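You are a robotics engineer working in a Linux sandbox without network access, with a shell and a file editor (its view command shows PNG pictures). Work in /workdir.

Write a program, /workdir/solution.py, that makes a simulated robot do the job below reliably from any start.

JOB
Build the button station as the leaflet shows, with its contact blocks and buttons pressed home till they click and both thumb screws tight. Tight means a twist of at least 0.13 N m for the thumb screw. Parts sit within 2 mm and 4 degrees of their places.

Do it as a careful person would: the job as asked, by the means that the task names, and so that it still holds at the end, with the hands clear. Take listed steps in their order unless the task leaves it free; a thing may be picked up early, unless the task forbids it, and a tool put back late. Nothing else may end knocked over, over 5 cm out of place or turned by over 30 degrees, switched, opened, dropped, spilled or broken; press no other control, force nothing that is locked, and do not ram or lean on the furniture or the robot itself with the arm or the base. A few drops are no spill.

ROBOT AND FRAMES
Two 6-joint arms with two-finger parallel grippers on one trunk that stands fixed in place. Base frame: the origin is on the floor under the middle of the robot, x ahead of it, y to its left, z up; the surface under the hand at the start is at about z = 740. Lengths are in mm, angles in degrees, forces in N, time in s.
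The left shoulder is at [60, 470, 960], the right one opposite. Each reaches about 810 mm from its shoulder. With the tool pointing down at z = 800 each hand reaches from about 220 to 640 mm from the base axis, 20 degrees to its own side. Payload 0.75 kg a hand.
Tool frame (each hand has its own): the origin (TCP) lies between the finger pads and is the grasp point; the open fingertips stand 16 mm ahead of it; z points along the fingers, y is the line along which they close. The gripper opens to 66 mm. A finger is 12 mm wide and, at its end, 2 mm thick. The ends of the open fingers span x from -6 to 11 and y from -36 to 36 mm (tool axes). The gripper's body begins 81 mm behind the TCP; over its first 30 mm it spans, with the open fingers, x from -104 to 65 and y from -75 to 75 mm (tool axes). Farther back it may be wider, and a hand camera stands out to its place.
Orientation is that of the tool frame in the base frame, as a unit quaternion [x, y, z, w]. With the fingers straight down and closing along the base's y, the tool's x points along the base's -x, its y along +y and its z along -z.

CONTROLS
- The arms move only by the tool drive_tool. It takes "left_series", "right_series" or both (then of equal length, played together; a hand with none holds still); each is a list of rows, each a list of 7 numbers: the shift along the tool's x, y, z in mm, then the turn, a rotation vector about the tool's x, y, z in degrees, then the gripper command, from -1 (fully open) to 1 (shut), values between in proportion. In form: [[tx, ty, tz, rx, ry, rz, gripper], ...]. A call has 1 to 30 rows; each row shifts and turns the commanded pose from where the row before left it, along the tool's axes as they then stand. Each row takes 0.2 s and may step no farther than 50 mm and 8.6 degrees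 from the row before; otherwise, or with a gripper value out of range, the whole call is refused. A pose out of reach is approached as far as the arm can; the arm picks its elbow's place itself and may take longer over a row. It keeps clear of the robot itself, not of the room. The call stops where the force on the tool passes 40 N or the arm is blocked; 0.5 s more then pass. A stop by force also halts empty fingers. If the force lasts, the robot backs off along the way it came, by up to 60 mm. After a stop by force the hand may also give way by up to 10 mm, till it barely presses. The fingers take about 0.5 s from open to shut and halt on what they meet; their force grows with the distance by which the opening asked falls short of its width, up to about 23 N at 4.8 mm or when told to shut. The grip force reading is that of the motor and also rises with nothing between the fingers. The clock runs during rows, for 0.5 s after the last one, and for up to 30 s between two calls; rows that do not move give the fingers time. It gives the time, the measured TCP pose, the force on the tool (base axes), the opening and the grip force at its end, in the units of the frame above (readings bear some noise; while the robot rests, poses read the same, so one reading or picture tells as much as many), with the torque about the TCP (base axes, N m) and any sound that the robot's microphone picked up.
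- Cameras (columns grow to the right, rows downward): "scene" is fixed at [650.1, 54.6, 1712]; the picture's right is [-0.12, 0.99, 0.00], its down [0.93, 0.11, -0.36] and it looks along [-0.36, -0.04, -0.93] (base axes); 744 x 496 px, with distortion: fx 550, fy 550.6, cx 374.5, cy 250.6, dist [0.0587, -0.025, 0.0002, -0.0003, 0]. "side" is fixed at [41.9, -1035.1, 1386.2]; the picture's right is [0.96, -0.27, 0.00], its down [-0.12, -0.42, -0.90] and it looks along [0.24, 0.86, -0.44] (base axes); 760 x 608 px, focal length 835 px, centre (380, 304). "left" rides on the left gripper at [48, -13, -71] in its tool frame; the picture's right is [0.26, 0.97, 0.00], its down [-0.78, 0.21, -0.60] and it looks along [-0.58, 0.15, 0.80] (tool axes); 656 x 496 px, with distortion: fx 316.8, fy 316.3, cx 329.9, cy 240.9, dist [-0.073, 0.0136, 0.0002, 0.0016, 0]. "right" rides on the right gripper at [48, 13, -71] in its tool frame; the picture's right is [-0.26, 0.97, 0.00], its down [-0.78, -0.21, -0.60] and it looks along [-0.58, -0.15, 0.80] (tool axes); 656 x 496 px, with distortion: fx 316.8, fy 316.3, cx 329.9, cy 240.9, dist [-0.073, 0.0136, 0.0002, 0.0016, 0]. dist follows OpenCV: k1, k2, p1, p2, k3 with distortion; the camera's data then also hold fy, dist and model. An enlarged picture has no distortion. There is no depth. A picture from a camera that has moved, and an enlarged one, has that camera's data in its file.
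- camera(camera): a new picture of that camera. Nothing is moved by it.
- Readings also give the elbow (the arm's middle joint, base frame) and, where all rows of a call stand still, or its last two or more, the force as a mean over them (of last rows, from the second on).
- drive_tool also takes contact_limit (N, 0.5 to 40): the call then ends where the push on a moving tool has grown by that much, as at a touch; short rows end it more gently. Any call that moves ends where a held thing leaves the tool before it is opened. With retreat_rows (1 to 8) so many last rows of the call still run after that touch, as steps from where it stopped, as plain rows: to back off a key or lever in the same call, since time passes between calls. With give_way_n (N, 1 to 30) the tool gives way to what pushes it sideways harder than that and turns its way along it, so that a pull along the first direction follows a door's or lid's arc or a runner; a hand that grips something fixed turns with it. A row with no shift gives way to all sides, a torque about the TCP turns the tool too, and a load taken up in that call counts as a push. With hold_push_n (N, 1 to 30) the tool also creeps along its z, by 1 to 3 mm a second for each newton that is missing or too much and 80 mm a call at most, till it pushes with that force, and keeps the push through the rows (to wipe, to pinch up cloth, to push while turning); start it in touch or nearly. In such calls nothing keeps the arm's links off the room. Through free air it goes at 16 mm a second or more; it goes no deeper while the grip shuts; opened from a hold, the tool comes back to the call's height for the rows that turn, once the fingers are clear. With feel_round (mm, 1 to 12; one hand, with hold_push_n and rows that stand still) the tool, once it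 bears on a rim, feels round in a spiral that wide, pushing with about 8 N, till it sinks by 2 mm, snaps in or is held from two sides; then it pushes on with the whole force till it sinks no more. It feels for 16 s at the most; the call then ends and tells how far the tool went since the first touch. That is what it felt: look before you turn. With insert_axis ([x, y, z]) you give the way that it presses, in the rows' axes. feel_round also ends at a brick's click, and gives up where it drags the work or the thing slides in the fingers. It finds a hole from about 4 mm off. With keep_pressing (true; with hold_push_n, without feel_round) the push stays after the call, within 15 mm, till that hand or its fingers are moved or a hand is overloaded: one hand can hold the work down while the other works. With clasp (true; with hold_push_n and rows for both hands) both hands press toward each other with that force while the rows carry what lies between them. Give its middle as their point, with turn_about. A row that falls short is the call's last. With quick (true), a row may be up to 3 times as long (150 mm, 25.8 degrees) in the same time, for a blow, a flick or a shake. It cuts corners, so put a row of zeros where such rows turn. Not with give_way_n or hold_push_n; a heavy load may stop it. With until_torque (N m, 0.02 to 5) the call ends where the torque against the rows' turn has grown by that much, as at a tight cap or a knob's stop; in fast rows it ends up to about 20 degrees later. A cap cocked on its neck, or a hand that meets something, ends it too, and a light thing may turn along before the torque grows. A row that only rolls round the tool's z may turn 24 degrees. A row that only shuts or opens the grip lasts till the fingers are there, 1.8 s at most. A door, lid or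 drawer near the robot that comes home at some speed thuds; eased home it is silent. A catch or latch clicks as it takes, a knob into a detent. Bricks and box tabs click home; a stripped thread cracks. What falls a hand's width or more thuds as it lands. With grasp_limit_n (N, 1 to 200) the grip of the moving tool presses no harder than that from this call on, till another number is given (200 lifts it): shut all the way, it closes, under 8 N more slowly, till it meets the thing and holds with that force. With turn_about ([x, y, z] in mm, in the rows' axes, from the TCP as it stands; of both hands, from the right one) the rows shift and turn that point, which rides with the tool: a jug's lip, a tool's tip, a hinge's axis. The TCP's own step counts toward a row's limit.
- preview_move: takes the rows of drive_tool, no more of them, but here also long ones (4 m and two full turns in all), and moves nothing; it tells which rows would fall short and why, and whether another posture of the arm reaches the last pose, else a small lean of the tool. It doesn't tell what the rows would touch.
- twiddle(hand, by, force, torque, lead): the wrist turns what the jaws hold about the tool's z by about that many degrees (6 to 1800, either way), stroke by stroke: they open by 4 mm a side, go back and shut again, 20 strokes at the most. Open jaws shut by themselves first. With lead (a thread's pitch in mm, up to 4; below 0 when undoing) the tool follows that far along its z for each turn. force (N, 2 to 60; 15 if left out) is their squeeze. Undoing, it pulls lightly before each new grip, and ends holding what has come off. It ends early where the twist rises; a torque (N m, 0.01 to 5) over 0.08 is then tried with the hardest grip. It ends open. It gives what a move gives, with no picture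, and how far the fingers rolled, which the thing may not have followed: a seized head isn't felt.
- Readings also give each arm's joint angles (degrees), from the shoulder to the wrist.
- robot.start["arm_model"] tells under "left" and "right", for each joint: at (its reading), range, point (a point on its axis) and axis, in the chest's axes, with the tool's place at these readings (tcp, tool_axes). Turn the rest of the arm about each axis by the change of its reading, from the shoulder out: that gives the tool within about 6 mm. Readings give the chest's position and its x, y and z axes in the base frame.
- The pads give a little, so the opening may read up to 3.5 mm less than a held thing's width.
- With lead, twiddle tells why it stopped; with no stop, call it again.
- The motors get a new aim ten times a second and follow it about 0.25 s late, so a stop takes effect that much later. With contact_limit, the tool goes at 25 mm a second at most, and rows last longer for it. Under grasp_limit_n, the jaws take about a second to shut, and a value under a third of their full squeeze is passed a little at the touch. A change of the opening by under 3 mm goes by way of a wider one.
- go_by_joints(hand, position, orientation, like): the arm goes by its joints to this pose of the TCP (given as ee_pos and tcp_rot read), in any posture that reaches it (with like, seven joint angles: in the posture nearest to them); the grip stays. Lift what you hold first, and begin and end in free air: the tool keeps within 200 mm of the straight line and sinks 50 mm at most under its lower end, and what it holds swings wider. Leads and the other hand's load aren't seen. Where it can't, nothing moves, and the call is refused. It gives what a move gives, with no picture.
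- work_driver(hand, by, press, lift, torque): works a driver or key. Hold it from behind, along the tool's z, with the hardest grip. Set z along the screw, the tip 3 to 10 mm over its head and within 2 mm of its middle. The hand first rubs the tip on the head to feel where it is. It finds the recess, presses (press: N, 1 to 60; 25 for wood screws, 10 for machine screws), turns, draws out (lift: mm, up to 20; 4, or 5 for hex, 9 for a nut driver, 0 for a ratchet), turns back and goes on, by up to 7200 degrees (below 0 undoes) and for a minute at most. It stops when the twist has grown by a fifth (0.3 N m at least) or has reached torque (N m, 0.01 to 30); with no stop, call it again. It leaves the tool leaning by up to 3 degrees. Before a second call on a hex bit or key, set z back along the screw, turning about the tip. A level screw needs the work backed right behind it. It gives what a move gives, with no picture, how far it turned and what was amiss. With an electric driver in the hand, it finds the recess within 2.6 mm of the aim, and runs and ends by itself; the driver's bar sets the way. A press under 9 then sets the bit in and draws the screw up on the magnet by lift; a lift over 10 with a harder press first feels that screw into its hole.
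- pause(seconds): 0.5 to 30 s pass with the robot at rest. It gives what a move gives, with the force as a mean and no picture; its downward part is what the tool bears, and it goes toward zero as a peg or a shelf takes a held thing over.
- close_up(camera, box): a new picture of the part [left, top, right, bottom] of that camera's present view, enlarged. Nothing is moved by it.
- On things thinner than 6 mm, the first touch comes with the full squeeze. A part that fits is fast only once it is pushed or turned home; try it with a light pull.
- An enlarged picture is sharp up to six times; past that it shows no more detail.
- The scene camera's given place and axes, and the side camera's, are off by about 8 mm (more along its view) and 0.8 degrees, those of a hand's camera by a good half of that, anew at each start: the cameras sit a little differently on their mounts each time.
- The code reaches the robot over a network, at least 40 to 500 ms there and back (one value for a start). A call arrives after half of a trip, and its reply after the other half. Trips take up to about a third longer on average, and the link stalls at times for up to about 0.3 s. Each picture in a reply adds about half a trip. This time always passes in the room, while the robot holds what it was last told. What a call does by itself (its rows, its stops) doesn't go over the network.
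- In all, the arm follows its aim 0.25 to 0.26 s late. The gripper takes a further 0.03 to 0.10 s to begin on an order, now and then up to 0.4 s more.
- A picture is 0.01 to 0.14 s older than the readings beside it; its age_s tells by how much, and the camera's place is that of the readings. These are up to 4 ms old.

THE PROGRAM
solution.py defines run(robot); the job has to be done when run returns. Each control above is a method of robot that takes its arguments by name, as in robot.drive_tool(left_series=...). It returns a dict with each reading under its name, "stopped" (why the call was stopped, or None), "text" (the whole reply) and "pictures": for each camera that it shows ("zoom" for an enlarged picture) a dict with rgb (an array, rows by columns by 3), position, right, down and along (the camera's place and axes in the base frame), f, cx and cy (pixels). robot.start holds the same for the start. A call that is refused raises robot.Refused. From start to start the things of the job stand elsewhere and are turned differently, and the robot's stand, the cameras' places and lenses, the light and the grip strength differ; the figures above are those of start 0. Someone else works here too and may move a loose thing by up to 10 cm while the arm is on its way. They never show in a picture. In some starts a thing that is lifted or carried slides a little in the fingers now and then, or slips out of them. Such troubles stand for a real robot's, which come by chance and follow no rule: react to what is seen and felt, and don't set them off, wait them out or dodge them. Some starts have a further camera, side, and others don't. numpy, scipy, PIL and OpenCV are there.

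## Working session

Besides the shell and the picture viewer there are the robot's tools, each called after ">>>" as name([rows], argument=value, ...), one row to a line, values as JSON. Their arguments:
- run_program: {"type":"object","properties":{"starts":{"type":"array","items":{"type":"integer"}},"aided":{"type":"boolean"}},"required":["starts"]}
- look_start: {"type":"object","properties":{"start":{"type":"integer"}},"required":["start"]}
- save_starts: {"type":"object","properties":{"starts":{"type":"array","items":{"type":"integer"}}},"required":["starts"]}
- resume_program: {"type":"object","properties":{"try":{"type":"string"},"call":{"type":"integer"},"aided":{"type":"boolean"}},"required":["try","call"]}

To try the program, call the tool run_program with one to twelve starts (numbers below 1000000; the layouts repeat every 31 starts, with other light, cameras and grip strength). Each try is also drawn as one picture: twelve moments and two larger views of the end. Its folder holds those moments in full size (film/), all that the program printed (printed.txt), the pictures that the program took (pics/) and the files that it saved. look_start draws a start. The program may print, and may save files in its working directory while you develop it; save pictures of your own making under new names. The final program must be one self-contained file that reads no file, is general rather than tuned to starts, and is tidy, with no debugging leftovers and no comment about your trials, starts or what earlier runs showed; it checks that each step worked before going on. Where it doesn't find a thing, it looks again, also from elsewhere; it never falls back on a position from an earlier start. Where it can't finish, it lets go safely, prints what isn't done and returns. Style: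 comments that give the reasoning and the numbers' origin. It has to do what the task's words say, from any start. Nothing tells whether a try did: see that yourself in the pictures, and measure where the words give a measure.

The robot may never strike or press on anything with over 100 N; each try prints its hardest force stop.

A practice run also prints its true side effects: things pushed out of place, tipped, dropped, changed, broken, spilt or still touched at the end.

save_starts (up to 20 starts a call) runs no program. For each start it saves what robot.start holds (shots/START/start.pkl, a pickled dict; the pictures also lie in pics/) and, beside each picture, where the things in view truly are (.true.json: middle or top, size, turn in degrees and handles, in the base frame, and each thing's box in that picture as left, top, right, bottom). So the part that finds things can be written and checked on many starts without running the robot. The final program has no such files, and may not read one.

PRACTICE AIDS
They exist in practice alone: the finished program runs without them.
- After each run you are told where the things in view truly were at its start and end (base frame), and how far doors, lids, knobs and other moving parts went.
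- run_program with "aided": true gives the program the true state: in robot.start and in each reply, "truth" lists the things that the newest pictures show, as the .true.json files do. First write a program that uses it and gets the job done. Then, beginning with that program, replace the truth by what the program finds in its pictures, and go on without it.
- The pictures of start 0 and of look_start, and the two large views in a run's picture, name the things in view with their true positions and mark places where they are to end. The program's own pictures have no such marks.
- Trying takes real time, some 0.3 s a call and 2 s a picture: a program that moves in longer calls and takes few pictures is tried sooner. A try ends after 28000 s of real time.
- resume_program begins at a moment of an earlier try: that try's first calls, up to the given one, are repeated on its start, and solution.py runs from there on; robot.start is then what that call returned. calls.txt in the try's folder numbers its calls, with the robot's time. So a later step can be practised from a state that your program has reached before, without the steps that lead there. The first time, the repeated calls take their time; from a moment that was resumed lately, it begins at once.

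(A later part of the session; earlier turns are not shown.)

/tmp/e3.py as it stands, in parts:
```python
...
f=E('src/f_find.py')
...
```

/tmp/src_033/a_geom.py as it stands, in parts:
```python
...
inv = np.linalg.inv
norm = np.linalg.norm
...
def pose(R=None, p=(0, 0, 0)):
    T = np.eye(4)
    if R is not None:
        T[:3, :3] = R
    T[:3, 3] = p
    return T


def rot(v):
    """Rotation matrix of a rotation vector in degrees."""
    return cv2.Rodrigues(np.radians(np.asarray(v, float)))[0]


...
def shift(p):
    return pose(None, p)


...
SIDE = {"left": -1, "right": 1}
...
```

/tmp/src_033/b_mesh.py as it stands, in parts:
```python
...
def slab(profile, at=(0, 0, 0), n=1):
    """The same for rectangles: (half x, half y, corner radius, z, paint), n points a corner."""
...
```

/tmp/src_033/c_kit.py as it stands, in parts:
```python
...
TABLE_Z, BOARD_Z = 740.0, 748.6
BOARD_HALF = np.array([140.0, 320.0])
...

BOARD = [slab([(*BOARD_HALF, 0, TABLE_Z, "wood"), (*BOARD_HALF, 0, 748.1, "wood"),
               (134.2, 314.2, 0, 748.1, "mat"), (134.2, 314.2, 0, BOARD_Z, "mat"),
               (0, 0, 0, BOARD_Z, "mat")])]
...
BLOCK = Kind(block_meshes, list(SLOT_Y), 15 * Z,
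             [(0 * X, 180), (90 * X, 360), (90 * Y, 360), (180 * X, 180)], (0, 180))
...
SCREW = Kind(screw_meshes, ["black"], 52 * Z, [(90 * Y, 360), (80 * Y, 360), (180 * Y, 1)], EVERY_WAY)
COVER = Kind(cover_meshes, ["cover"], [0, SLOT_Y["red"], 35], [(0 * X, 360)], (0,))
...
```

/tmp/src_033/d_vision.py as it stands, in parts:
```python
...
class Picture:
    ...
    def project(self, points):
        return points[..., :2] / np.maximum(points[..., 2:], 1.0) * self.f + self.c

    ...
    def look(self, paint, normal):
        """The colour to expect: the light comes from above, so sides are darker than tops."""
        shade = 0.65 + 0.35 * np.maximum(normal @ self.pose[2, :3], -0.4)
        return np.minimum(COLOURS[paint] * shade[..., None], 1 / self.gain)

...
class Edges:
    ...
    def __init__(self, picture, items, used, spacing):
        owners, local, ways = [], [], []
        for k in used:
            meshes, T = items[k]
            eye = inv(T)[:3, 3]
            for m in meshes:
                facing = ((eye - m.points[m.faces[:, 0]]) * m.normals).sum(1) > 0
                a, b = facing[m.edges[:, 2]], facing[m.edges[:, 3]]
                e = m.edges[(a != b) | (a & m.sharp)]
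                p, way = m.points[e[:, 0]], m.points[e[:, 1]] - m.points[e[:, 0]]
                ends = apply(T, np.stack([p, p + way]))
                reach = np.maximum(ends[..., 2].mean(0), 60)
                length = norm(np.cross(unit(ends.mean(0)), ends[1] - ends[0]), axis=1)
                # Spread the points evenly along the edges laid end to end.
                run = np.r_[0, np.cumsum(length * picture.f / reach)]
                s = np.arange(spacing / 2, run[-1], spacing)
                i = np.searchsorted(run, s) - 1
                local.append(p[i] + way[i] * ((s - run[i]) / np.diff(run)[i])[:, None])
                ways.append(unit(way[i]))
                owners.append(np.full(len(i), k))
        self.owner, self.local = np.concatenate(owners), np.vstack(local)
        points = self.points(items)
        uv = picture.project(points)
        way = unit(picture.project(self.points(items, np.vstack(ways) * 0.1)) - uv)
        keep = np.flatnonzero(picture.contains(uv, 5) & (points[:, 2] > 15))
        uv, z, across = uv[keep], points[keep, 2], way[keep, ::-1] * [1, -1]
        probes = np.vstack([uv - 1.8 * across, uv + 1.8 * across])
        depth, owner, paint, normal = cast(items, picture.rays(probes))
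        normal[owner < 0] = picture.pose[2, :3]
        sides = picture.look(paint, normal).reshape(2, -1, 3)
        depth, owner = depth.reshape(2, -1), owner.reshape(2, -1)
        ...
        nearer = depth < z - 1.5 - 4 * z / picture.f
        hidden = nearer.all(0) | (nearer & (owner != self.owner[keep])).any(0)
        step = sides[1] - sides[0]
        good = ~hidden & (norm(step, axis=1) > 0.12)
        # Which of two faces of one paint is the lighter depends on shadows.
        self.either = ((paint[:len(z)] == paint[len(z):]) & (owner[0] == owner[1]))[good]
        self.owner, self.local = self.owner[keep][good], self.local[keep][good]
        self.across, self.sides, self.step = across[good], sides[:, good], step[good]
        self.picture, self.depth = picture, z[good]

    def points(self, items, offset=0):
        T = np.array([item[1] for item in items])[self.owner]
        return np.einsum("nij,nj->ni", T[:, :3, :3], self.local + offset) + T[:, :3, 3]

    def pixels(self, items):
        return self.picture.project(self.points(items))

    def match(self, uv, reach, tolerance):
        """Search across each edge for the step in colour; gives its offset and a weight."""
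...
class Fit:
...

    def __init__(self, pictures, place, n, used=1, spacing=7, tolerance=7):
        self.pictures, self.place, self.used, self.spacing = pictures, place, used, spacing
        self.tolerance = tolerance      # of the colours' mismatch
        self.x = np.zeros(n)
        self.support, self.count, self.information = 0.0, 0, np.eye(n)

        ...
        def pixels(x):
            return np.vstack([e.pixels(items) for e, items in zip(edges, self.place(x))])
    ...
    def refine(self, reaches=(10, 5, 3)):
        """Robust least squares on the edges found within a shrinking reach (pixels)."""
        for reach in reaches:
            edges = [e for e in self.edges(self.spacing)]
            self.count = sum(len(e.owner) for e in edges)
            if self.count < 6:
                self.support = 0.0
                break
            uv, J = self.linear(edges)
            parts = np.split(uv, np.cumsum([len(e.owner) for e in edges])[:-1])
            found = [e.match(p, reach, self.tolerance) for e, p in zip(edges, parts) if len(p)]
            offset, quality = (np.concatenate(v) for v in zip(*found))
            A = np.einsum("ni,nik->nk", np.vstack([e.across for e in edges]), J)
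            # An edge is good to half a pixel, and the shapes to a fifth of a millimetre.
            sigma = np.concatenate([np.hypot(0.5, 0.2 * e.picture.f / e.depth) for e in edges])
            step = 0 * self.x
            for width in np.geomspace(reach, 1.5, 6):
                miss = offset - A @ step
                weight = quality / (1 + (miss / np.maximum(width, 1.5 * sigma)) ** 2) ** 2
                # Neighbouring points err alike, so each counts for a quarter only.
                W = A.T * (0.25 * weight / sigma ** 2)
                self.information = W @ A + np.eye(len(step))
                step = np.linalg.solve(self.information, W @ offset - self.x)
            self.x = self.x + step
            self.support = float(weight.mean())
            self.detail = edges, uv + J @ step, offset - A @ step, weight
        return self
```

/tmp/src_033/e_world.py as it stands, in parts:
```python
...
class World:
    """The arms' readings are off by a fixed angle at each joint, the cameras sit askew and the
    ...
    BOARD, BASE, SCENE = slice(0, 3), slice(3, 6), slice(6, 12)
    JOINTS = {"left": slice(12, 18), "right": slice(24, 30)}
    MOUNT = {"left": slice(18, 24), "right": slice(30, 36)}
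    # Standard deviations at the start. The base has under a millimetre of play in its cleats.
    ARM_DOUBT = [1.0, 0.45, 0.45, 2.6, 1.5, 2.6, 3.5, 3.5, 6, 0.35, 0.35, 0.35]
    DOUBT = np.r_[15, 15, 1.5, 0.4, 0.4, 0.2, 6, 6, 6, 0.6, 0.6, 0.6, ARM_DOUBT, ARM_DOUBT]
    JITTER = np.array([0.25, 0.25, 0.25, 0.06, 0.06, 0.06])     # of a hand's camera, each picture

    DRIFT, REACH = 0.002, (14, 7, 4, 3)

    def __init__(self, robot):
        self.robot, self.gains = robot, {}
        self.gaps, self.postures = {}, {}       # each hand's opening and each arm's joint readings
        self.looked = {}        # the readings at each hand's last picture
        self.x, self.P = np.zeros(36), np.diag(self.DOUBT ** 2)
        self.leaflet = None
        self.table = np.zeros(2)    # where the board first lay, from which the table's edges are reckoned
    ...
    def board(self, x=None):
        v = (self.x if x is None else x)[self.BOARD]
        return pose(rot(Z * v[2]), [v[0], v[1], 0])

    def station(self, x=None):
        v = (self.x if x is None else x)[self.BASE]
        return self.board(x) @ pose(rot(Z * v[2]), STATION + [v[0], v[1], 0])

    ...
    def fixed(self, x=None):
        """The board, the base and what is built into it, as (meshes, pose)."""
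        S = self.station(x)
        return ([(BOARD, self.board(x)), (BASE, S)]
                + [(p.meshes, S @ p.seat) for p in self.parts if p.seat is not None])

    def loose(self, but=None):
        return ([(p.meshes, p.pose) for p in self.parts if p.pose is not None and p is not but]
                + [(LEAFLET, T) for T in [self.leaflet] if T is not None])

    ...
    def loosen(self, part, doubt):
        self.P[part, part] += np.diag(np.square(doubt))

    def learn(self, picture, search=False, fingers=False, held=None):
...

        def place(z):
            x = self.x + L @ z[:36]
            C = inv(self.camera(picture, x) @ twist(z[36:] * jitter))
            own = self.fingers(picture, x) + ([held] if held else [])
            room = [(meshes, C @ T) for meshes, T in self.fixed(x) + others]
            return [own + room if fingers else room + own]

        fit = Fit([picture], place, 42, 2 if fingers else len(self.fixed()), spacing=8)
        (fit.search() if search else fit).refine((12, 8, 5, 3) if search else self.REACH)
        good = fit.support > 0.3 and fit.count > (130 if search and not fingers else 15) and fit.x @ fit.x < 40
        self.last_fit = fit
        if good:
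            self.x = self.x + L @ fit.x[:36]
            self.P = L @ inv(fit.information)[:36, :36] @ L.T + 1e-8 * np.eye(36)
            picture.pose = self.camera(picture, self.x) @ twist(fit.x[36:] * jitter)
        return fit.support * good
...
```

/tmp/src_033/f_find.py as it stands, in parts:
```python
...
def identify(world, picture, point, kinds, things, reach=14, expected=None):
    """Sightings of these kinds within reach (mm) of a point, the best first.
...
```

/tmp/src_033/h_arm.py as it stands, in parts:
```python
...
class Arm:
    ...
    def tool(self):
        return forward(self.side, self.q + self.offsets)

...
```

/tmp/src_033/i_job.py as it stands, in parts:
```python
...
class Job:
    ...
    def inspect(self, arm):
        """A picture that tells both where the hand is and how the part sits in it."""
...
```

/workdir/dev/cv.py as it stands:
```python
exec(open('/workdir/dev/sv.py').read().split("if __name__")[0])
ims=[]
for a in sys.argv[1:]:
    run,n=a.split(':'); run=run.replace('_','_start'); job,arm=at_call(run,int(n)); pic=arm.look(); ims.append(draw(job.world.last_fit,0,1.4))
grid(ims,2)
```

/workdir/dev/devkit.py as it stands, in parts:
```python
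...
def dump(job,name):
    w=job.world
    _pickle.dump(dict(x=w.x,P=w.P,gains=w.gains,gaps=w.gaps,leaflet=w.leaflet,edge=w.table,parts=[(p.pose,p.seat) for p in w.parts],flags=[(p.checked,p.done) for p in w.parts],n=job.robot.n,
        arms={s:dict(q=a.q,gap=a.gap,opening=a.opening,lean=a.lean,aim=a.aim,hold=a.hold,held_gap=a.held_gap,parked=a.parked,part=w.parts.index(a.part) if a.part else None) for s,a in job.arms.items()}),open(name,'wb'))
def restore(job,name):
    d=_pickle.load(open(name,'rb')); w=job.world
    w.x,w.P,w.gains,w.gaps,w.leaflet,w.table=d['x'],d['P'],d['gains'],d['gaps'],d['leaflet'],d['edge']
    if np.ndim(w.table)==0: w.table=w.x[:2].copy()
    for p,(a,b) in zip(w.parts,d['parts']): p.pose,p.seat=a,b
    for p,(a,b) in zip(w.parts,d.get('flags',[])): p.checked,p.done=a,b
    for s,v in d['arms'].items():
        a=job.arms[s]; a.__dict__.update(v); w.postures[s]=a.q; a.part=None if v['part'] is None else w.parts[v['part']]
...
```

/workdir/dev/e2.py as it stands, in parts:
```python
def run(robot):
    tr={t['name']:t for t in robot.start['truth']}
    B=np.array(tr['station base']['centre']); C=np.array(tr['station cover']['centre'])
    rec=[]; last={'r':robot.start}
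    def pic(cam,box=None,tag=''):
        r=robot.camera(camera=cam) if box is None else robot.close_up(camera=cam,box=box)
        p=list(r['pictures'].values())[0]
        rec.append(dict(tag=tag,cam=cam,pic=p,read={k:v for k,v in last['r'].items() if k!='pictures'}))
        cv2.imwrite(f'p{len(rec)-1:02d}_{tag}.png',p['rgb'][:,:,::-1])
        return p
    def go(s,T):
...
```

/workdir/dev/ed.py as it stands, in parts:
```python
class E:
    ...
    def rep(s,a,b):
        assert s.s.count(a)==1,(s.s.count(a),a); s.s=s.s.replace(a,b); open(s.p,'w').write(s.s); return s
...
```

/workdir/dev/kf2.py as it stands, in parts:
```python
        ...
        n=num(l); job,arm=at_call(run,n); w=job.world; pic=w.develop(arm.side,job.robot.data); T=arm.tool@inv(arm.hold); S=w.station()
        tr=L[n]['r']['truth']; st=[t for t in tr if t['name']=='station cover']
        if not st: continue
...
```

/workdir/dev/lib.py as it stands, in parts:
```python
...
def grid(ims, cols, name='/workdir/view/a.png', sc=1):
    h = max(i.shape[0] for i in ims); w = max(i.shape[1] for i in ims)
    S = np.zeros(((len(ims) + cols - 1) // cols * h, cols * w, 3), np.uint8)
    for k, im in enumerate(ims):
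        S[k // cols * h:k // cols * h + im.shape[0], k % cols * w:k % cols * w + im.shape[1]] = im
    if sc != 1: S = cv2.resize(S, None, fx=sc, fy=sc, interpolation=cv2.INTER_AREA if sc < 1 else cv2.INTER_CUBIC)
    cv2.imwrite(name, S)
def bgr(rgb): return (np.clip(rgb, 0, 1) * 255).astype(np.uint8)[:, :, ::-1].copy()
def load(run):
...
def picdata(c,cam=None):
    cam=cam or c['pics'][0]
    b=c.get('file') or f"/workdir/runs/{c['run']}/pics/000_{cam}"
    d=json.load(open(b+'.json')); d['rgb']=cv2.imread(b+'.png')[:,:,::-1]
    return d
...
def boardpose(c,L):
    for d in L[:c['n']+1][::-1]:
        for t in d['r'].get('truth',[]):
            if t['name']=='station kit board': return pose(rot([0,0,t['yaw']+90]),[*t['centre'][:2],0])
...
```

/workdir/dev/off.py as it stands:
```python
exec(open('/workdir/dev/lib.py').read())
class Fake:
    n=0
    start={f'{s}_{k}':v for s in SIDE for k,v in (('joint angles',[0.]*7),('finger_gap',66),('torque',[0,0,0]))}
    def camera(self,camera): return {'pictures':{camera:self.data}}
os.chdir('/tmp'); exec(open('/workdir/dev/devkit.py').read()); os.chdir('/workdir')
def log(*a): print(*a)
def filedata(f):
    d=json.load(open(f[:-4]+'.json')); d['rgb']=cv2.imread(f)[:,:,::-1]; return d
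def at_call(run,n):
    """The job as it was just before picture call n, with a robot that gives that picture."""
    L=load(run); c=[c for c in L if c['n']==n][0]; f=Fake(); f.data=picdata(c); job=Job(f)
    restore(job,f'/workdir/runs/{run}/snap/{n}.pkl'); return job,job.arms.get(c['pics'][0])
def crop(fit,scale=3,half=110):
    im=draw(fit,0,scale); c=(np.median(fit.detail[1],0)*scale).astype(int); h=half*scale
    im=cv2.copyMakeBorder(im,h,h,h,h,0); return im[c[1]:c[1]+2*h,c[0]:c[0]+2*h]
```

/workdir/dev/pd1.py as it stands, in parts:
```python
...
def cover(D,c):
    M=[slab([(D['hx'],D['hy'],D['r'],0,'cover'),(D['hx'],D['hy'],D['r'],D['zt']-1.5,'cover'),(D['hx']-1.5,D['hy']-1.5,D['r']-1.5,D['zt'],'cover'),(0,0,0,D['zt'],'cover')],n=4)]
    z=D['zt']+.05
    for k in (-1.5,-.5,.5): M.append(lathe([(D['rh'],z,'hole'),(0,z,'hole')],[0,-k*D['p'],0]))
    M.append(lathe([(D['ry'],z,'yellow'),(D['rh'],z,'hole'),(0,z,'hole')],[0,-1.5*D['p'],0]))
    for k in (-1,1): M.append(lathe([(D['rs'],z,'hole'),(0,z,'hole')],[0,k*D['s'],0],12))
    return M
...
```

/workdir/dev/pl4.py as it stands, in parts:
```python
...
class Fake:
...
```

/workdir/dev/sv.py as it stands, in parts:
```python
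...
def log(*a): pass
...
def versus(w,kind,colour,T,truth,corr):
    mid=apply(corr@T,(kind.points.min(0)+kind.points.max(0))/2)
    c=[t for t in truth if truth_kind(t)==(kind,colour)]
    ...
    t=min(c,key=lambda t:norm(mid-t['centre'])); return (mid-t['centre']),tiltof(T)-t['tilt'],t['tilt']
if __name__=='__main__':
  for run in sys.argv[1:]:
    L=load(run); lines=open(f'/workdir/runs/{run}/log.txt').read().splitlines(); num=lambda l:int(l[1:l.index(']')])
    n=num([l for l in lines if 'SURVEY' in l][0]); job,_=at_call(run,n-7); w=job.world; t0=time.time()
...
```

View /workdir/view/a.png

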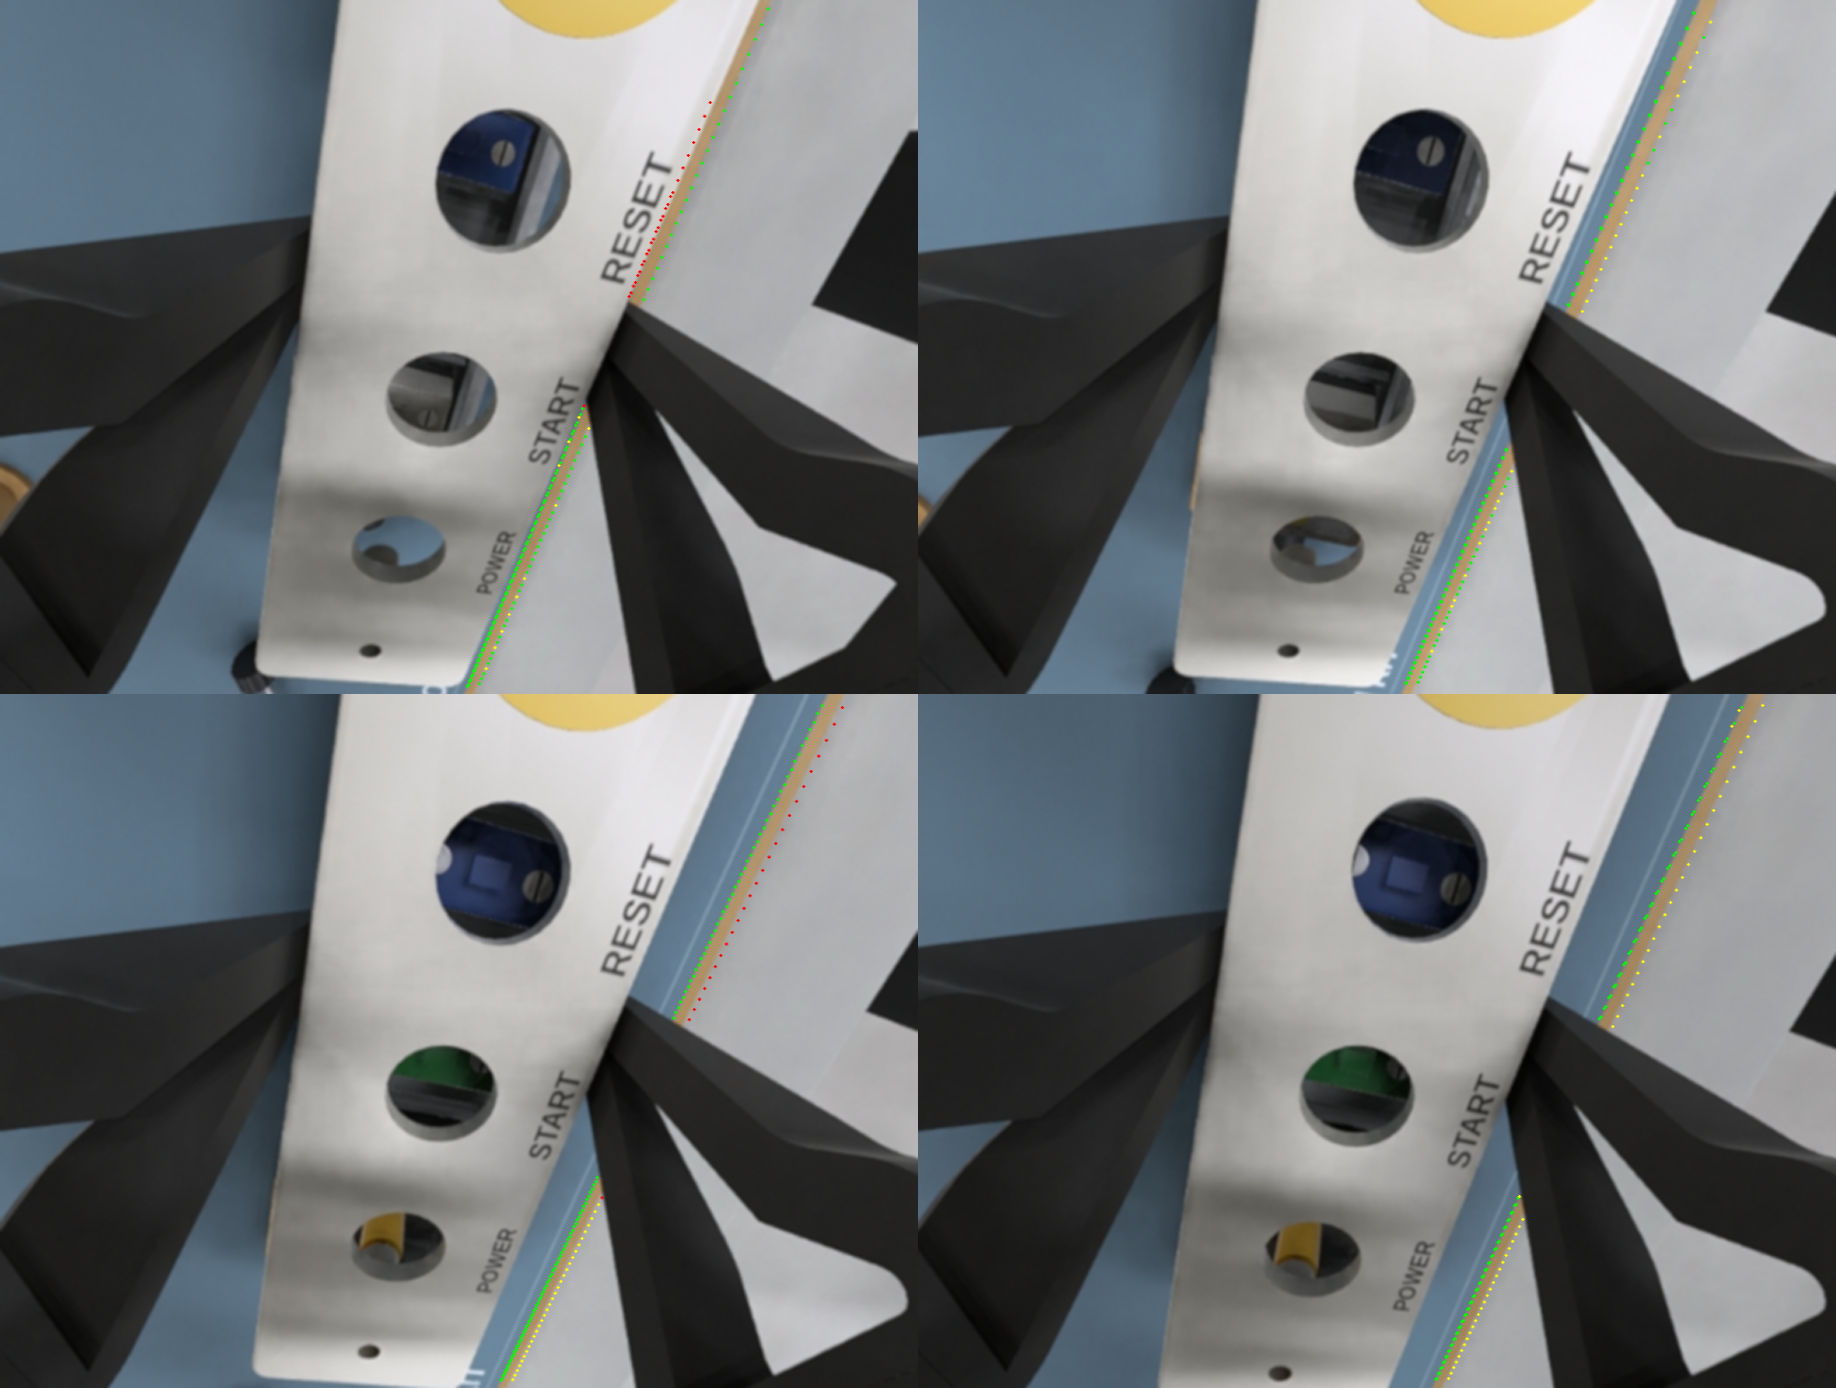

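```bash
cd /workdir; export OMP_NUM_THREADS=1; cat > dev/be.py <<'EOF'
# residuals (mm, outward positive) of the board's border edges, by viewing angle, in views that show the base too
exec(open('/workdir/dev/sv.py').read().split("if __name__")[0])
rows=[]
for run in sys.argv[1:]:
    L=load(run); lines=open(f'/workdir/runs/{run}/log.txt').read().splitlines(); num=lambda l:int(l[1:l.index(']')])
    ns=[num(l) for l in lines if '] learn' in l and 'scene' not in l and 'fingers' not in l and int(l.split(' n ')[1].split()[0])>500]
    for n in sorted(set(ns))[2:60:3]:
        try: job,arm=at_call(run,n)
        except Exception: continue
        w=job.world; pic=arm.look(); f=w.last_fit
        if not pic.placed: continue
        edges,uv,miss,wt=f.detail; e=edges[0]; items=f.place(f.x)[0]
        if ((e.owner>0)&(wt>.3)).sum()<120: continue
        off,q=e.match(uv,7,7); eye=inv(items[0][1])[:3,3]
        for ax in (0,1):
          for s in (1,-1):
            for name,h,z in (('outer',BOARD_HALF[ax],748.1),('inner',BOARD_HALF[ax]-5.8,748.6),('foot',BOARD_HALF[ax],740)):
                m=(e.owner==0)&(abs(e.local[:,ax]*s-h)<.01)&(abs(e.local[:,2]-z)<.01)&(q>.3)
                if m.sum()<12: continue
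                d=((pic.project(e.points(items,np.eye(3)[ax]*s*.01))-e.pixels(items))*e.across).sum(1)/.01
                rows.append((name,np.degrees(np.arctan2(h-eye[ax]*s,eye[2]-z)),np.median(off[m]/d[m]),np.median(abs(d[m])),run,n))
pickle.dump(rows,open('/tmp/be.pkl','wb'))
for name in ('outer','inner','foot'):
    for a in range(-60,75,15):
        v=np.array([r[2:4] for r in rows if r[0]==name and a<=r[1]<a+15])
        if len(v)>2: print(name,a,len(v),np.percentile(v[:,0],[25,50,75]).round(2),'px/mm',np.median(v[:,1]).round(1))
EOF
python dev/be.py 032_start164 032_start178 032_start180 032_start197 032_start198 032_start199 032_start205 032_start206 033_start236 033_start217
python - <<'EOF'
exec(open('/workdir/dev/lib.py').read())
L=load('033_start236'); ims=[]
for n,(u,v) in ((122,(520,130)),(122,(380,430))):
    im=bgr(picdata(L[n])['rgb']/255); ims.append(cv2.resize(im[v-40:v+40,u-50:u+50],None,fx=7,fy=7,interpolation=cv2.INTER_CUBIC))
grid(ims,2)
EOF
```

```text
outer -30 3 [-0.01  0.01  0.14] px/mm 1.3
outer 0 25 [-0.11 -0.    0.26] px/mm 2.3
outer 15 22 [-0.57 -0.43 -0.36] px/mm 1.7
outer 30 29 [-1.14 -1.04 -0.89] px/mm 1.1
outer 45 31 [-3.01 -2.44 -2.  ] px/mm 0.6
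outer 60 6 [-4.45 -4.09 -3.78] px/mm 0.3
inner 0 29 [-0.1  -0.08 -0.04] px/mm 2.2
inner 15 20 [-0.06 -0.02  0.01] px/mm 1.7
inner 30 31 [-0.12 -0.07 -0.  ] px/mm 1.1
inner 45 34 [-0.24 -0.15 -0.04] px/mm 0.7
inner 60 12 [-0.29 -0.1   0.03] px/mm 0.4
foot -30 3 [-0.78 -0.44 -0.4 ] px/mm 1.3
```

View /workdir/view/a.png

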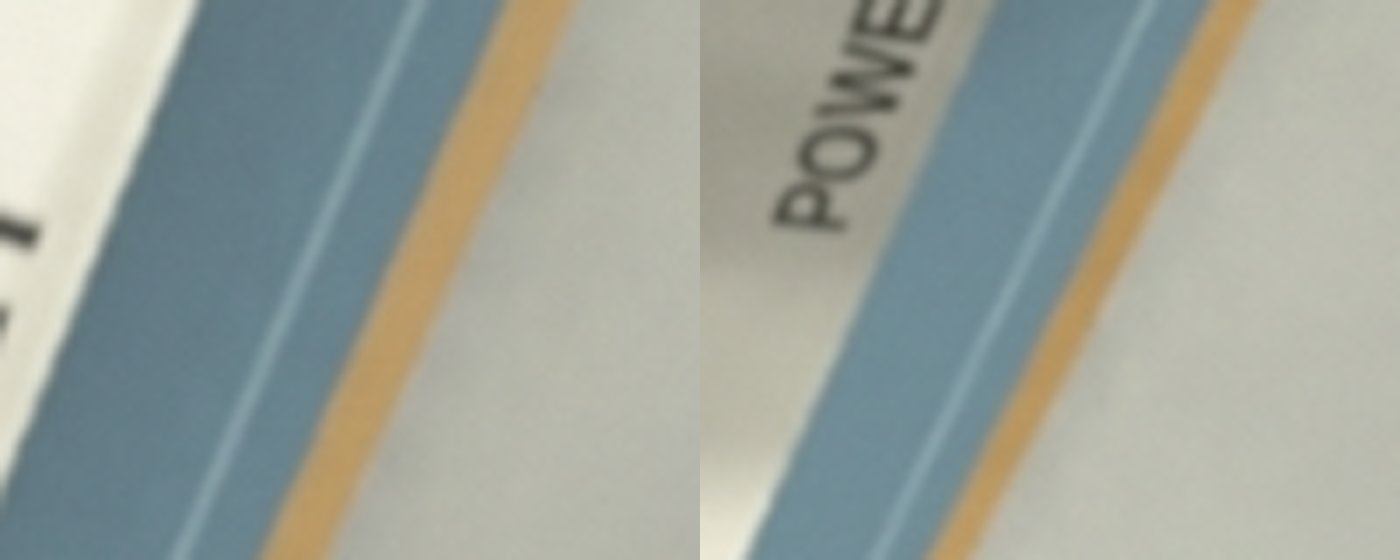

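```bash
cd /workdir; export OMP_NUM_THREADS=1; python - <<'EOF'
exec(open('/workdir/dev/ed.py').read())
E('src/c_kit.py').rep('''BOARD = [slab([(*BOARD_HALF, 0, TABLE_Z, "wood"), (*BOARD_HALF, 0, 748.1, "wood"),
               (134.2, 314.2, 0, 748.1, "mat"), (134.2, 314.2, 0, BOARD_Z, "mat"),''','''BOARD = [slab([(*BOARD_HALF, 0, TABLE_Z, "wood"), (*BOARD_HALF, 0, 746.2, "wood"),
               (134.2, 314.2, 0, 746.2, "mat"), (134.2, 314.2, 0, BOARD_Z, "mat"),''')
E('dev/be.py').rep("('outer',BOARD_HALF[ax],748.1)","('outer',BOARD_HALF[ax],746.2),('matfoot',BOARD_HALF[ax]-5.8,746.2)").rep("for name in ('outer','inner','foot')","for name in ('outer','inner','matfoot','foot')").rep("[2:60:3]","[0:60:2]")
EOF
python dev/be.py 032_start164 032_start178 032_start180 032_start197 032_start198 032_start199 032_start205 032_start206 033_start236 033_start217 033_start218 033_start244
```

```text
Traceback (most recent call last):
  File "/workdir/dev/be.py", line 10, in <module>
    w=job.world; pic=arm.look(); f=w.last_fit
                     ^^^^^^^^
AttributeError: 'NoneType' object has no attribute 'look'
```

```bash
cd /workdir; export OMP_NUM_THREADS=1; sed -i 's/\[0:60:2\]/[2:60:2]/; s/        w=job.world; pic=arm.look()/        if arm is None: continue\n        w=job.world; pic=arm.look()/' dev/be.py
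python dev/be.py 032_start164 032_start178 032_start180 032_start197 032_start198 032_start199 032_start205 032_start206 033_start236 033_start217 033_start218 033_start244
```

```text
outer -30 7 [-0.14  0.03  0.14] px/mm 1.5
outer 0 40 [0.04 0.15 0.26] px/mm 2.3
outer 15 32 [-0.    0.11  0.26] px/mm 1.8
outer 30 39 [-0.07  0.07  0.15] px/mm 1.1
outer 45 61 [-1.3  -0.95 -0.54] px/mm 0.6
outer 60 28 [-0.74 -0.19  0.02] px/mm 0.4
inner -45 4 [-4.32 -2.47 -0.66] px/mm 1.5
inner -30 5 [0.51 0.63 0.67] px/mm 1.3
inner 0 45 [-0.35 -0.29 -0.26] px/mm 2.3
inner 15 32 [-0.32 -0.22 -0.17] px/mm 1.7
inner 30 36 [-0.39 -0.24 -0.11] px/mm 1.1
inner 45 61 [-0.02  0.71  1.09] px/mm 0.7
inner 60 27 [-0.35  0.27  0.47] px/mm 0.4
matfoot -45 4 [-0.21 -0.14 -0.11] px/mm 1.6
matfoot -30 5 [-0.22 -0.16 -0.14] px/mm 1.3
matfoot 0 45 [0.11 0.14 0.18] px/mm 2.3
matfoot 15 18 [0.46 0.53 0.86] px/mm 1.5
matfoot 30 14 [1.05 1.14 1.34] px/mm 1.0
matfoot 45 13 [2.24 2.48 2.71] px/mm 0.6
matfoot 60 3 [4.83 5.36 5.37] px/mm 0.3
foot -30 8 [-0.08 -0.04  0.01] px/mm 1.5
```

```bash
cd /workdir; cat src/b_mesh.py
```

```text
# ----------------------------------------------------------------------------------------------
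# Shapes: meshes of four-sided faces, which serve to predict what a camera sees
# ----------------------------------------------------------------------------------------------

# How each material looks on an upward face, with the table's grey scaled to 0.75.
PAINT = {
    "table": (0.75, 0.75, 0.75), "mat": (0.41, 0.51, 0.59), "wood": (0.72, 0.60, 0.44),
    "rim": (0.72, 0.74, 0.76), "inside": (0.53, 0.54, 0.55), "brass": (0.60, 0.46, 0.18),
    "cover": (0.92, 0.91, 0.90), "yellow": (0.90, 0.76, 0.18), "hole": (0.25, 0.27, 0.29),
    "black": (0.17, 0.17, 0.18), "steel": (0.70, 0.70, 0.73), "finger": (0.15, 0.15, 0.16),
    "white": (0.90, 0.89, 0.89), "green": (0.24, 0.62, 0.31), "blue": (0.22, 0.36, 0.72),
    "red": (0.78, 0.20, 0.18), "paper": (0.90, 0.89, 0.88),
}
MATERIALS = list(PAINT)
COLOURS = np.array(list(PAINT.values()))


class Mesh:
    """A surface through rings of equally many points; paints[k] covers ring k to ring k + 1."""

    def __init__(self, rings, paints):
        rings = np.asarray(rings, float)
        count, n = rings.shape[:2]
        self.points = rings.reshape(-1, 3)
        band, i = np.divmod(np.arange((count - 1) * n), n)
        j = (i + 1) % n
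        self.faces = np.stack([band * n + i, band * n + j, band * n + n + j, band * n + n + i], 1)
        c = self.points[self.faces]
        self.normals = unit(np.cross(c[:, 2] - c[:, 0], c[:, 3] - c[:, 1]))
        self.paint = np.array([MATERIALS.index(p) for p in paints])[band]
        face = np.arange(len(band))
        # An edge is (point, point, face, face); on an open border both faces are the same.
        edges = np.vstack([
            np.stack([*self.faces.T[[0, 1]], face, np.where(band > 0, face - n, face)], 1),
            np.stack([*self.faces.T[[3, 2]], face, face], 1)[-n:],
            np.stack([*self.faces.T[[1, 2]], face, band * n + j], 1)])
        self.edges = edges[norm(self.points[edges[:, 0]] - self.points[edges[:, 1]], axis=1) > 1e-6]
        a, b = self.edges[:, 2], self.edges[:, 3]
        self.sharp = ((a == b) | (self.paint[a] != self.paint[b])
                      | ((self.normals[a] * self.normals[b]).sum(1) < 0.6))
        self.centre = (self.points.min(0) + self.points.max(0)) / 2
        self.radius = norm(self.points - self.centre, axis=1).max()


def lathe(profile, at=(0, 0, 0), n=24, axes=np.eye(3)):
    """A turned shape. The profile's (radius, z, paint) run outward below and inward on top."""
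    a = np.arange(n) * 2 * np.pi / n
    # The corners lie a little outside the circle, so that the sides straddle it.
    circle = np.stack([np.cos(a), np.sin(a), 0 * a], 1) * 2 / (1 + np.cos(np.pi / n))
    return Mesh([(circle * r + z * Z) @ axes.T + at for r, z, _ in profile],
                [p[2] for p in profile[:-1]])


def slab(profile, at=(0, 0, 0), n=1):
    """The same for rectangles: (half x, half y, corner radius, z, paint), n points a corner."""
    a = np.radians(np.add.outer([0, 90, 180, 270], np.linspace(0, 90, n))).ravel()
    signs = np.repeat([[1, 1], [-1, 1], [-1, -1], [1, -1]], n, axis=0)
    arc = np.stack([np.cos(a), np.sin(a)], 1)
    return Mesh([np.c_[signs * [hx - r, hy - r] + r * arc, np.full(4 * n, z)] + at
                 for hx, hy, r, z, _ in profile], [p[4] for p in profile[:-1]])


def box(hx, hy, z0, z1, paint, at=(0, 0, 0)):
    return slab([(0, 0, 0, z0, paint), (hx, hy, 0, z0, paint), (hx, hy, 0, z1, paint),
                 (0, 0, 0, z1, paint)], at)


def cast(items, rays):
    """What each ray from the camera meets first: depth, item number, paint and normal.

    items are (meshes, pose in the camera's frame); rays have z = 1.
    """
    depth = np.full(len(rays), np.inf)
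    owner, paint = np.full(len(rays), -1), np.zeros(len(rays), int)
    normal = np.zeros((len(rays), 3))
    ways = unit(rays)
    for k, (meshes, T) in enumerate(items):
        for m in meshes:
            c = apply(T, m.centre)
            gap = c @ c - m.radius ** 2
            near = np.arange(len(rays)) if gap < 0 else np.flatnonzero(ways @ c > np.sqrt(gap))
            if not len(near):
                continue
            corners, normals = apply(T, m.points)[m.faces], m.normals @ T[:3, :3].T
            offsets = (corners[:, 0] * normals).sum(1)
            front = np.flatnonzero(offsets < -1e-6)
            if not len(front):
                continue
            corners, own = corners[front].astype(np.float32), rays[near].astype(np.float32)
            # A ray meets a face if it lies inside the four planes through the eye and its sides.
            walls = np.cross(corners, np.roll(corners, -1, 1) - corners)
            inside = own @ walls[:, 0].T <= 0
            for side in (1, 2, 3):
                inside &= own @ walls[:, side].T <= 0
            i, f = np.nonzero(inside)
            i, f = near[i], front[f]
            d = offsets[f] / np.minimum((rays[i] * normals[f]).sum(1), -1e-9)
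            order = np.argsort(-d)
            order = order[d[order] < depth[i[order]]]
            i, f = i[order], f[order]
            depth[i], owner[i], paint[i], normal[i] = d[order], k, m.paint[f], normals[f]
    return depth, owner, paint, normal
```

```bash
cd /workdir; export OMP_NUM_THREADS=1; python - <<'EOF'
exec(open('/workdir/dev/ed.py').read())
E('src/b_mesh.py').rep('''        self.centre = (self.points.min(0)''','''        self.hollow = ((c[b].mean(1) - c[a, 0]) * self.normals[a]).sum(1) > 0.05
        self.centre = (self.points.min(0)''')
E('src/d_vision.py').rep('''                e = m.edges[(a != b) | (a & m.sharp)]''','''                e = m.edges[np.where(a == b, a & m.sharp, ~m.hollow)]''')
EOF
python dev/be.py 032_start164 032_start178 032_start180 032_start197 032_start198 032_start199 032_start205 032_start206 033_start236 033_start217 033_start218 033_start244
```

```text
outer -30 7 [-0.14  0.02  0.14] px/mm 1.5
outer 0 41 [0.11 0.29 0.43] px/mm 2.3
outer 15 32 [0.07 0.17 0.42] px/mm 1.8
outer 30 39 [0.06 0.12 0.2 ] px/mm 1.1
outer 45 62 [-1.12 -0.97 -0.6 ] px/mm 0.6
outer 60 28 [-0.6  -0.13  0.12] px/mm 0.4
inner -45 4 [-2.79 -1.44 -0.64] px/mm 1.5
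inner -30 5 [0.5  0.62 0.67] px/mm 1.3
inner 0 46 [-0.19 -0.15 -0.11] px/mm 2.3
inner 15 32 [-0.22 -0.17 -0.13] px/mm 1.7
inner 30 35 [-0.23 -0.2  -0.13] px/mm 1.1
inner 45 61 [0.15 0.81 1.06] px/mm 0.7
inner 60 27 [-0.33  0.42  0.5 ] px/mm 0.4
matfoot -45 4 [-0.21 -0.14 -0.12] px/mm 1.6
matfoot -30 5 [-0.21 -0.16 -0.15] px/mm 1.3
foot -30 8 [-0.08 -0.04  0.02] px/mm 1.5
```

```bash
cd /workdir; export OMP_NUM_THREADS=1; python - <<'EOF'
exec(open('/workdir/dev/ed.py').read())
E('src/c_kit.py').rep('''(134.2, 314.2, 0, 746.2, "mat"), (134.2, 314.2, 0, BOARD_Z, "mat"),''','''(134, 314, 0, 746.2, "mat"), (134, 314, 0, BOARD_Z, "mat"),''')
v=E('src/d_vision.py')
v.rep('''        owners, local, ways = [], [], []
''','''        owners, local, ways, lines, count = [], [], [], [], 0
''').rep('''                owners.append(np.full(len(i), k))
''','''                owners.append(np.full(len(i), k))
                lines.append(count + i)
                count += len(e)
''').rep('''        self.picture, self.depth = picture, z[good]
''','''        self.picture, self.depth, self.line = picture, z[good], np.concatenate(lines)[keep][good]
''')
v.rep('''spacing=7, tolerance=7):
        self.pictures, self.place, self.used, self.spacing = pictures, place, used, spacing
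        self.tolerance = tolerance      # of the colours' mismatch
''','''spacing=7, tolerance=7, shared=0.0):
        self.pictures, self.place, self.used, self.spacing = pictures, place, used, spacing
        self.tolerance = tolerance      # of the colours' mismatch
        self.shared = shared            # how much of a point's variance its whole edge has in common
''')
v.rep('''            step = 0 * self.x
            for width''','''            line = np.concatenate([e.line for e in edges])
            _, starts, line = np.unique(line, return_index=True, return_inverse=True)
            step, scaled = 0 * self.x, A / sigma[:, None]
            for width''')
v.rep('''                W = A.T * (0.25 * weight / sigma ** 2)
''','''                w = 0.25 * weight[:, None]
                # And however many points an edge has, it may be off as a whole.
                common = (np.add.reduceat(self.shared * w * scaled, starts)
                          / (1 + np.add.reduceat(self.shared * w, starts)))
                W = ((scaled - common[line]) * w).T / sigma
''')
E('src/e_world.py').rep('''len(self.fixed()), spacing=8)''','''len(self.fixed()), spacing=8, shared=self.SHARED)''').rep('''    DRIFT, REACH = 0.002, (14, 7, 4, 3)''','''    DRIFT, REACH, SHARED = 0.002, (14, 7, 4, 3), 0.5''')
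EOF
grep -n "Fit(" src/*.py
cat > dev/kf.py <<'EOF'
# usage: kf.py 'statement' runs...: replays a run's hand pictures with its own filter, from the start
exec(open('/workdir/dev/sv.py').read().split("if __name__")[0])
exec(sys.argv[1]); rows=[]
for run in sys.argv[2:]:
    L=load(run); lines=open(f'/workdir/runs/{run}/log.txt').read().splitlines(); num=lambda l:int(l[1:l.index(']')])
    n0=num([l for l in lines if 'SURVEY' in l][0]); aims={num(l) for l in lines if '] aim ' in l}; founds={num(l):l for l in lines if '] found ' in l}
    f=Fake(); job=Job(f); w=job.world; state=None; held=None; streak=0
    for c in L[n0+1:]:
        if c['call']!='camera' or c['pics'][0] not in SIDE: continue
        n=c['n']; restore(job,f'/workdir/runs/{run}/snap/{n}.pkl'); f.data=picdata(c); arm=job.arms[c['pics'][0]]
        if state: w.x,w.P=state
        else: w.P=w.P*3
        if held and held is not arm.part: w.loosen(World.BOARD,[1,1,.2]); w.loosen(World.BASE,[.3,.3,.15])
        streak=streak+1 if held is arm.part else 0; held=arm.part
        if not held and n not in founds and streak>1 or held and streak>7: continue
        tr=c['r']['truth']; B=boardpose(c,L); corr=B@inv(w.board())
        if held: arm.hold=arm.hold
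        pic=job.inspect(arm) if held else arm.look(); state=w.x,w.P; sup=w.last_fit.support
        st=[t for t in tr if t['name']==('station cover' if w.cover.done else 'station base')]
        if held and n in aims and st:
            corr=pose(rot(Z*(st[0]['yaw']+90)),[*st[0]['centre'][:2],748.6])@shift(-Y*(0 if w.cover.done else 9.3))
            corr[:3,:3]=B[:3,:3]; corr=corr@inv(w.station())
            v=versus(w,held.kind,held.colour,pic.tool@inv(arm.hold),tr,corr)
            if v: rows.append((run,n,{SCREW:'screw',COVER:'cover',BLOCK:'block'}.get(held.kind,'button'),sup,v[0]))
        elif n in founds and 'cover' not in founds[n]:
            part=[p for p in w.parts if p.name in founds[n]][0]
            F=[s for s in identify(w,pic,part.centre,[part.kind],w.fixed()+w.loose(but=part),14,(part.colour,part.pose)) if s.plain and s.support>.33]
            v=F and versus(w,part.kind,part.colour,F[0].pose,tr,B@inv(w.board()))
            if v: rows.append((run,n,'look',sup,v[0]))
        else: rows.append((run,n,'other',sup,np.zeros(3)))
print(sys.argv[1])
for k in ('block','cover','screw','button','look','other'):
    v=np.array([r[4] for r in rows if r[2]==k]); e=norm(v[:,:2],axis=1); print(f'  {k:7}',len(e),'xy',np.percentile(e,[50,75,90,100]).round(1),'z',np.percentile(v[:,2],[0,10,50,90,100]).round(1),'sup',np.percentile([r[3] for r in rows if r[2]==k],[0,10,50]).round(2))
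pickle.dump(rows,open(f'/tmp/kf_{os.getpid()}.pkl','wb')); print('  worst',[(r[0][-3:],r[1],r[2],r[4].round(1).tolist()) for r in sorted(rows,key=lambda r:-norm(r[4]))[:6]],flush=True)
EOF
R="033_start220 033_start225 033_start227 033_start241 033_start218 032_start205 032_start206 032_start207"
time (python dev/kf.py 'World.SHARED=0.5' $R > /tmp/k0.txt 2>&1 & python dev/kf.py 'World.SHARED=0' $R > /tmp/k1.txt 2>&1; wait); cat /tmp/k0.txt /tmp/k1.txt
```

```text
src/e_world.py:144:        fit = Fit([picture], place, 42, 2 if fingers else len(self.fixed()), spacing=8, shared=self.SHARED)
src/f_find.py:90:        fit = Fit([picture], lambda x: [[(meshes, C @ moved(x))] + patch.items], 6,
src/i_job.py:194:            return Fit([picture], lambda x: [[(part.meshes, pads @ twist(x * doubt) @ held)] + behind],
World.SHARED=0.5
  block   82 xy [0.9 1.1 1.4 2.1] z [-2.6 -2.2 -1.4 -0.9  0. ] sup [0.44 0.57 0.65]
  cover   47 xy [0.9 1.3 1.6 2.5] z [-1.2 -0.2  0.3  1.   1.3] sup [0.7  0.84 0.9 ]
  screw   90 xy [0.9 1.7 4.  8.4] z [-2.9 -2.2 -1.2 -0.3  2.2] sup [0.54 0.6  0.75]
  button  114 xy [0.6 0.9 1.2 2. ] z [-2.7 -2.  -1.  -0.2  0.4] sup [0.55 0.63 0.73]
  look    105 xy [0.8 1.3 2.  7.2] z [-8.4 -0.8 -0.2  0.4  1.3] sup [0.   0.54 0.71]
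  other   194 xy [0. 0. 0. 0.] z [0. 0. 0. 0. 0.] sup [0.   0.57 0.65]
  worst [('227', 88, 'look', [7.0, 1.6, -8.4]), ('205', 284, 'screw', [7.3, 4.2, -0.2]), ('205', 286, 'screw', [7.3, 3.8, -0.5]), ('205', 280, 'screw', [6.4, 4.6, -1.0]), ('205', 282, 'screw', [6.9, 3.8, -0.4]), ('205', 276, 'screw', [5.8, 4.6, -1.0])]
World.SHARED=0
  block   82 xy [1.  1.2 1.5 2.1] z [-2.8 -2.2 -1.5 -0.9  0.1] sup [0.44 0.59 0.66]
  cover   47 xy [1.  1.2 1.7 3.3] z [-1.  -0.   0.6  1.5  1.9] sup [0.75 0.85 0.91]
  screw   90 xy [ 0.9  2.3  4.4 10. ] z [-4.  -2.6 -1.6 -0.3  2. ] sup [0.59 0.63 0.78]
  button  114 xy [0.6 0.9 1.2 2.1] z [-2.9 -2.2 -1.2 -0.4  0.4] sup [0.56 0.63 0.75]
  look    107 xy [0.8 1.3 2.2 7.3] z [-8.5 -0.8 -0.2  0.5  1.3] sup [0.   0.57 0.71]
  other   194 xy [0. 0. 0. 0.] z [0. 0. 0. 0. 0.] sup [0.   0.6  0.68]
  worst [('227', 88, 'look', [7.2, 1.5, -8.5]), ('205', 286, 'screw', [10.0, -0.2, -2.2]), ('205', 284, 'screw', [10.0, 0.2, -1.8]), ('205', 282, 'screw', [9.7, -0.1, -2.0]), ('205', 276, 'screw', [9.2, 1.5, -2.7]), ('205', 280, 'screw', [9.1, 0.7, -2.3])]
real	8m9.429s
user	15m48.407s
sys	0m5.011s
```

```bash
cd /workdir; export OMP_NUM_THREADS=1; python dev/cv.py 032_205:276 032_205:286 033_227:88 033_222:435; grep -v ' learn ' runs/033_start227/log.txt | awk -F'[][]' '$2>=84 && $2<=96' | cut -c1-200
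```

```text
[86] MOVE green contact block   left stage 12.1 w 34.0 tilt 21 20 at [602. 193. 768.] ([286.0, 0.0], 0) cpu 70
[88] found green contact block [('green', 355, 0.79, 1), ('green', 336, 0.77, 0), ('green', 319, 0.79, 1)] [1.2 1.7 0. ]
[88] MOVE green contact block checked  left stage 12.1 w 34.0 tilt 21 20 at [603. 195. 768.] ([286.0, 0.0], 0) cpu 79
[92] take off [-2.1 -0.1 -1.1 -0.1 -0.8 -0.2]
[93] take off [-0.5 -1.1 -0.2  0.2 -0.5 -0.1]
```

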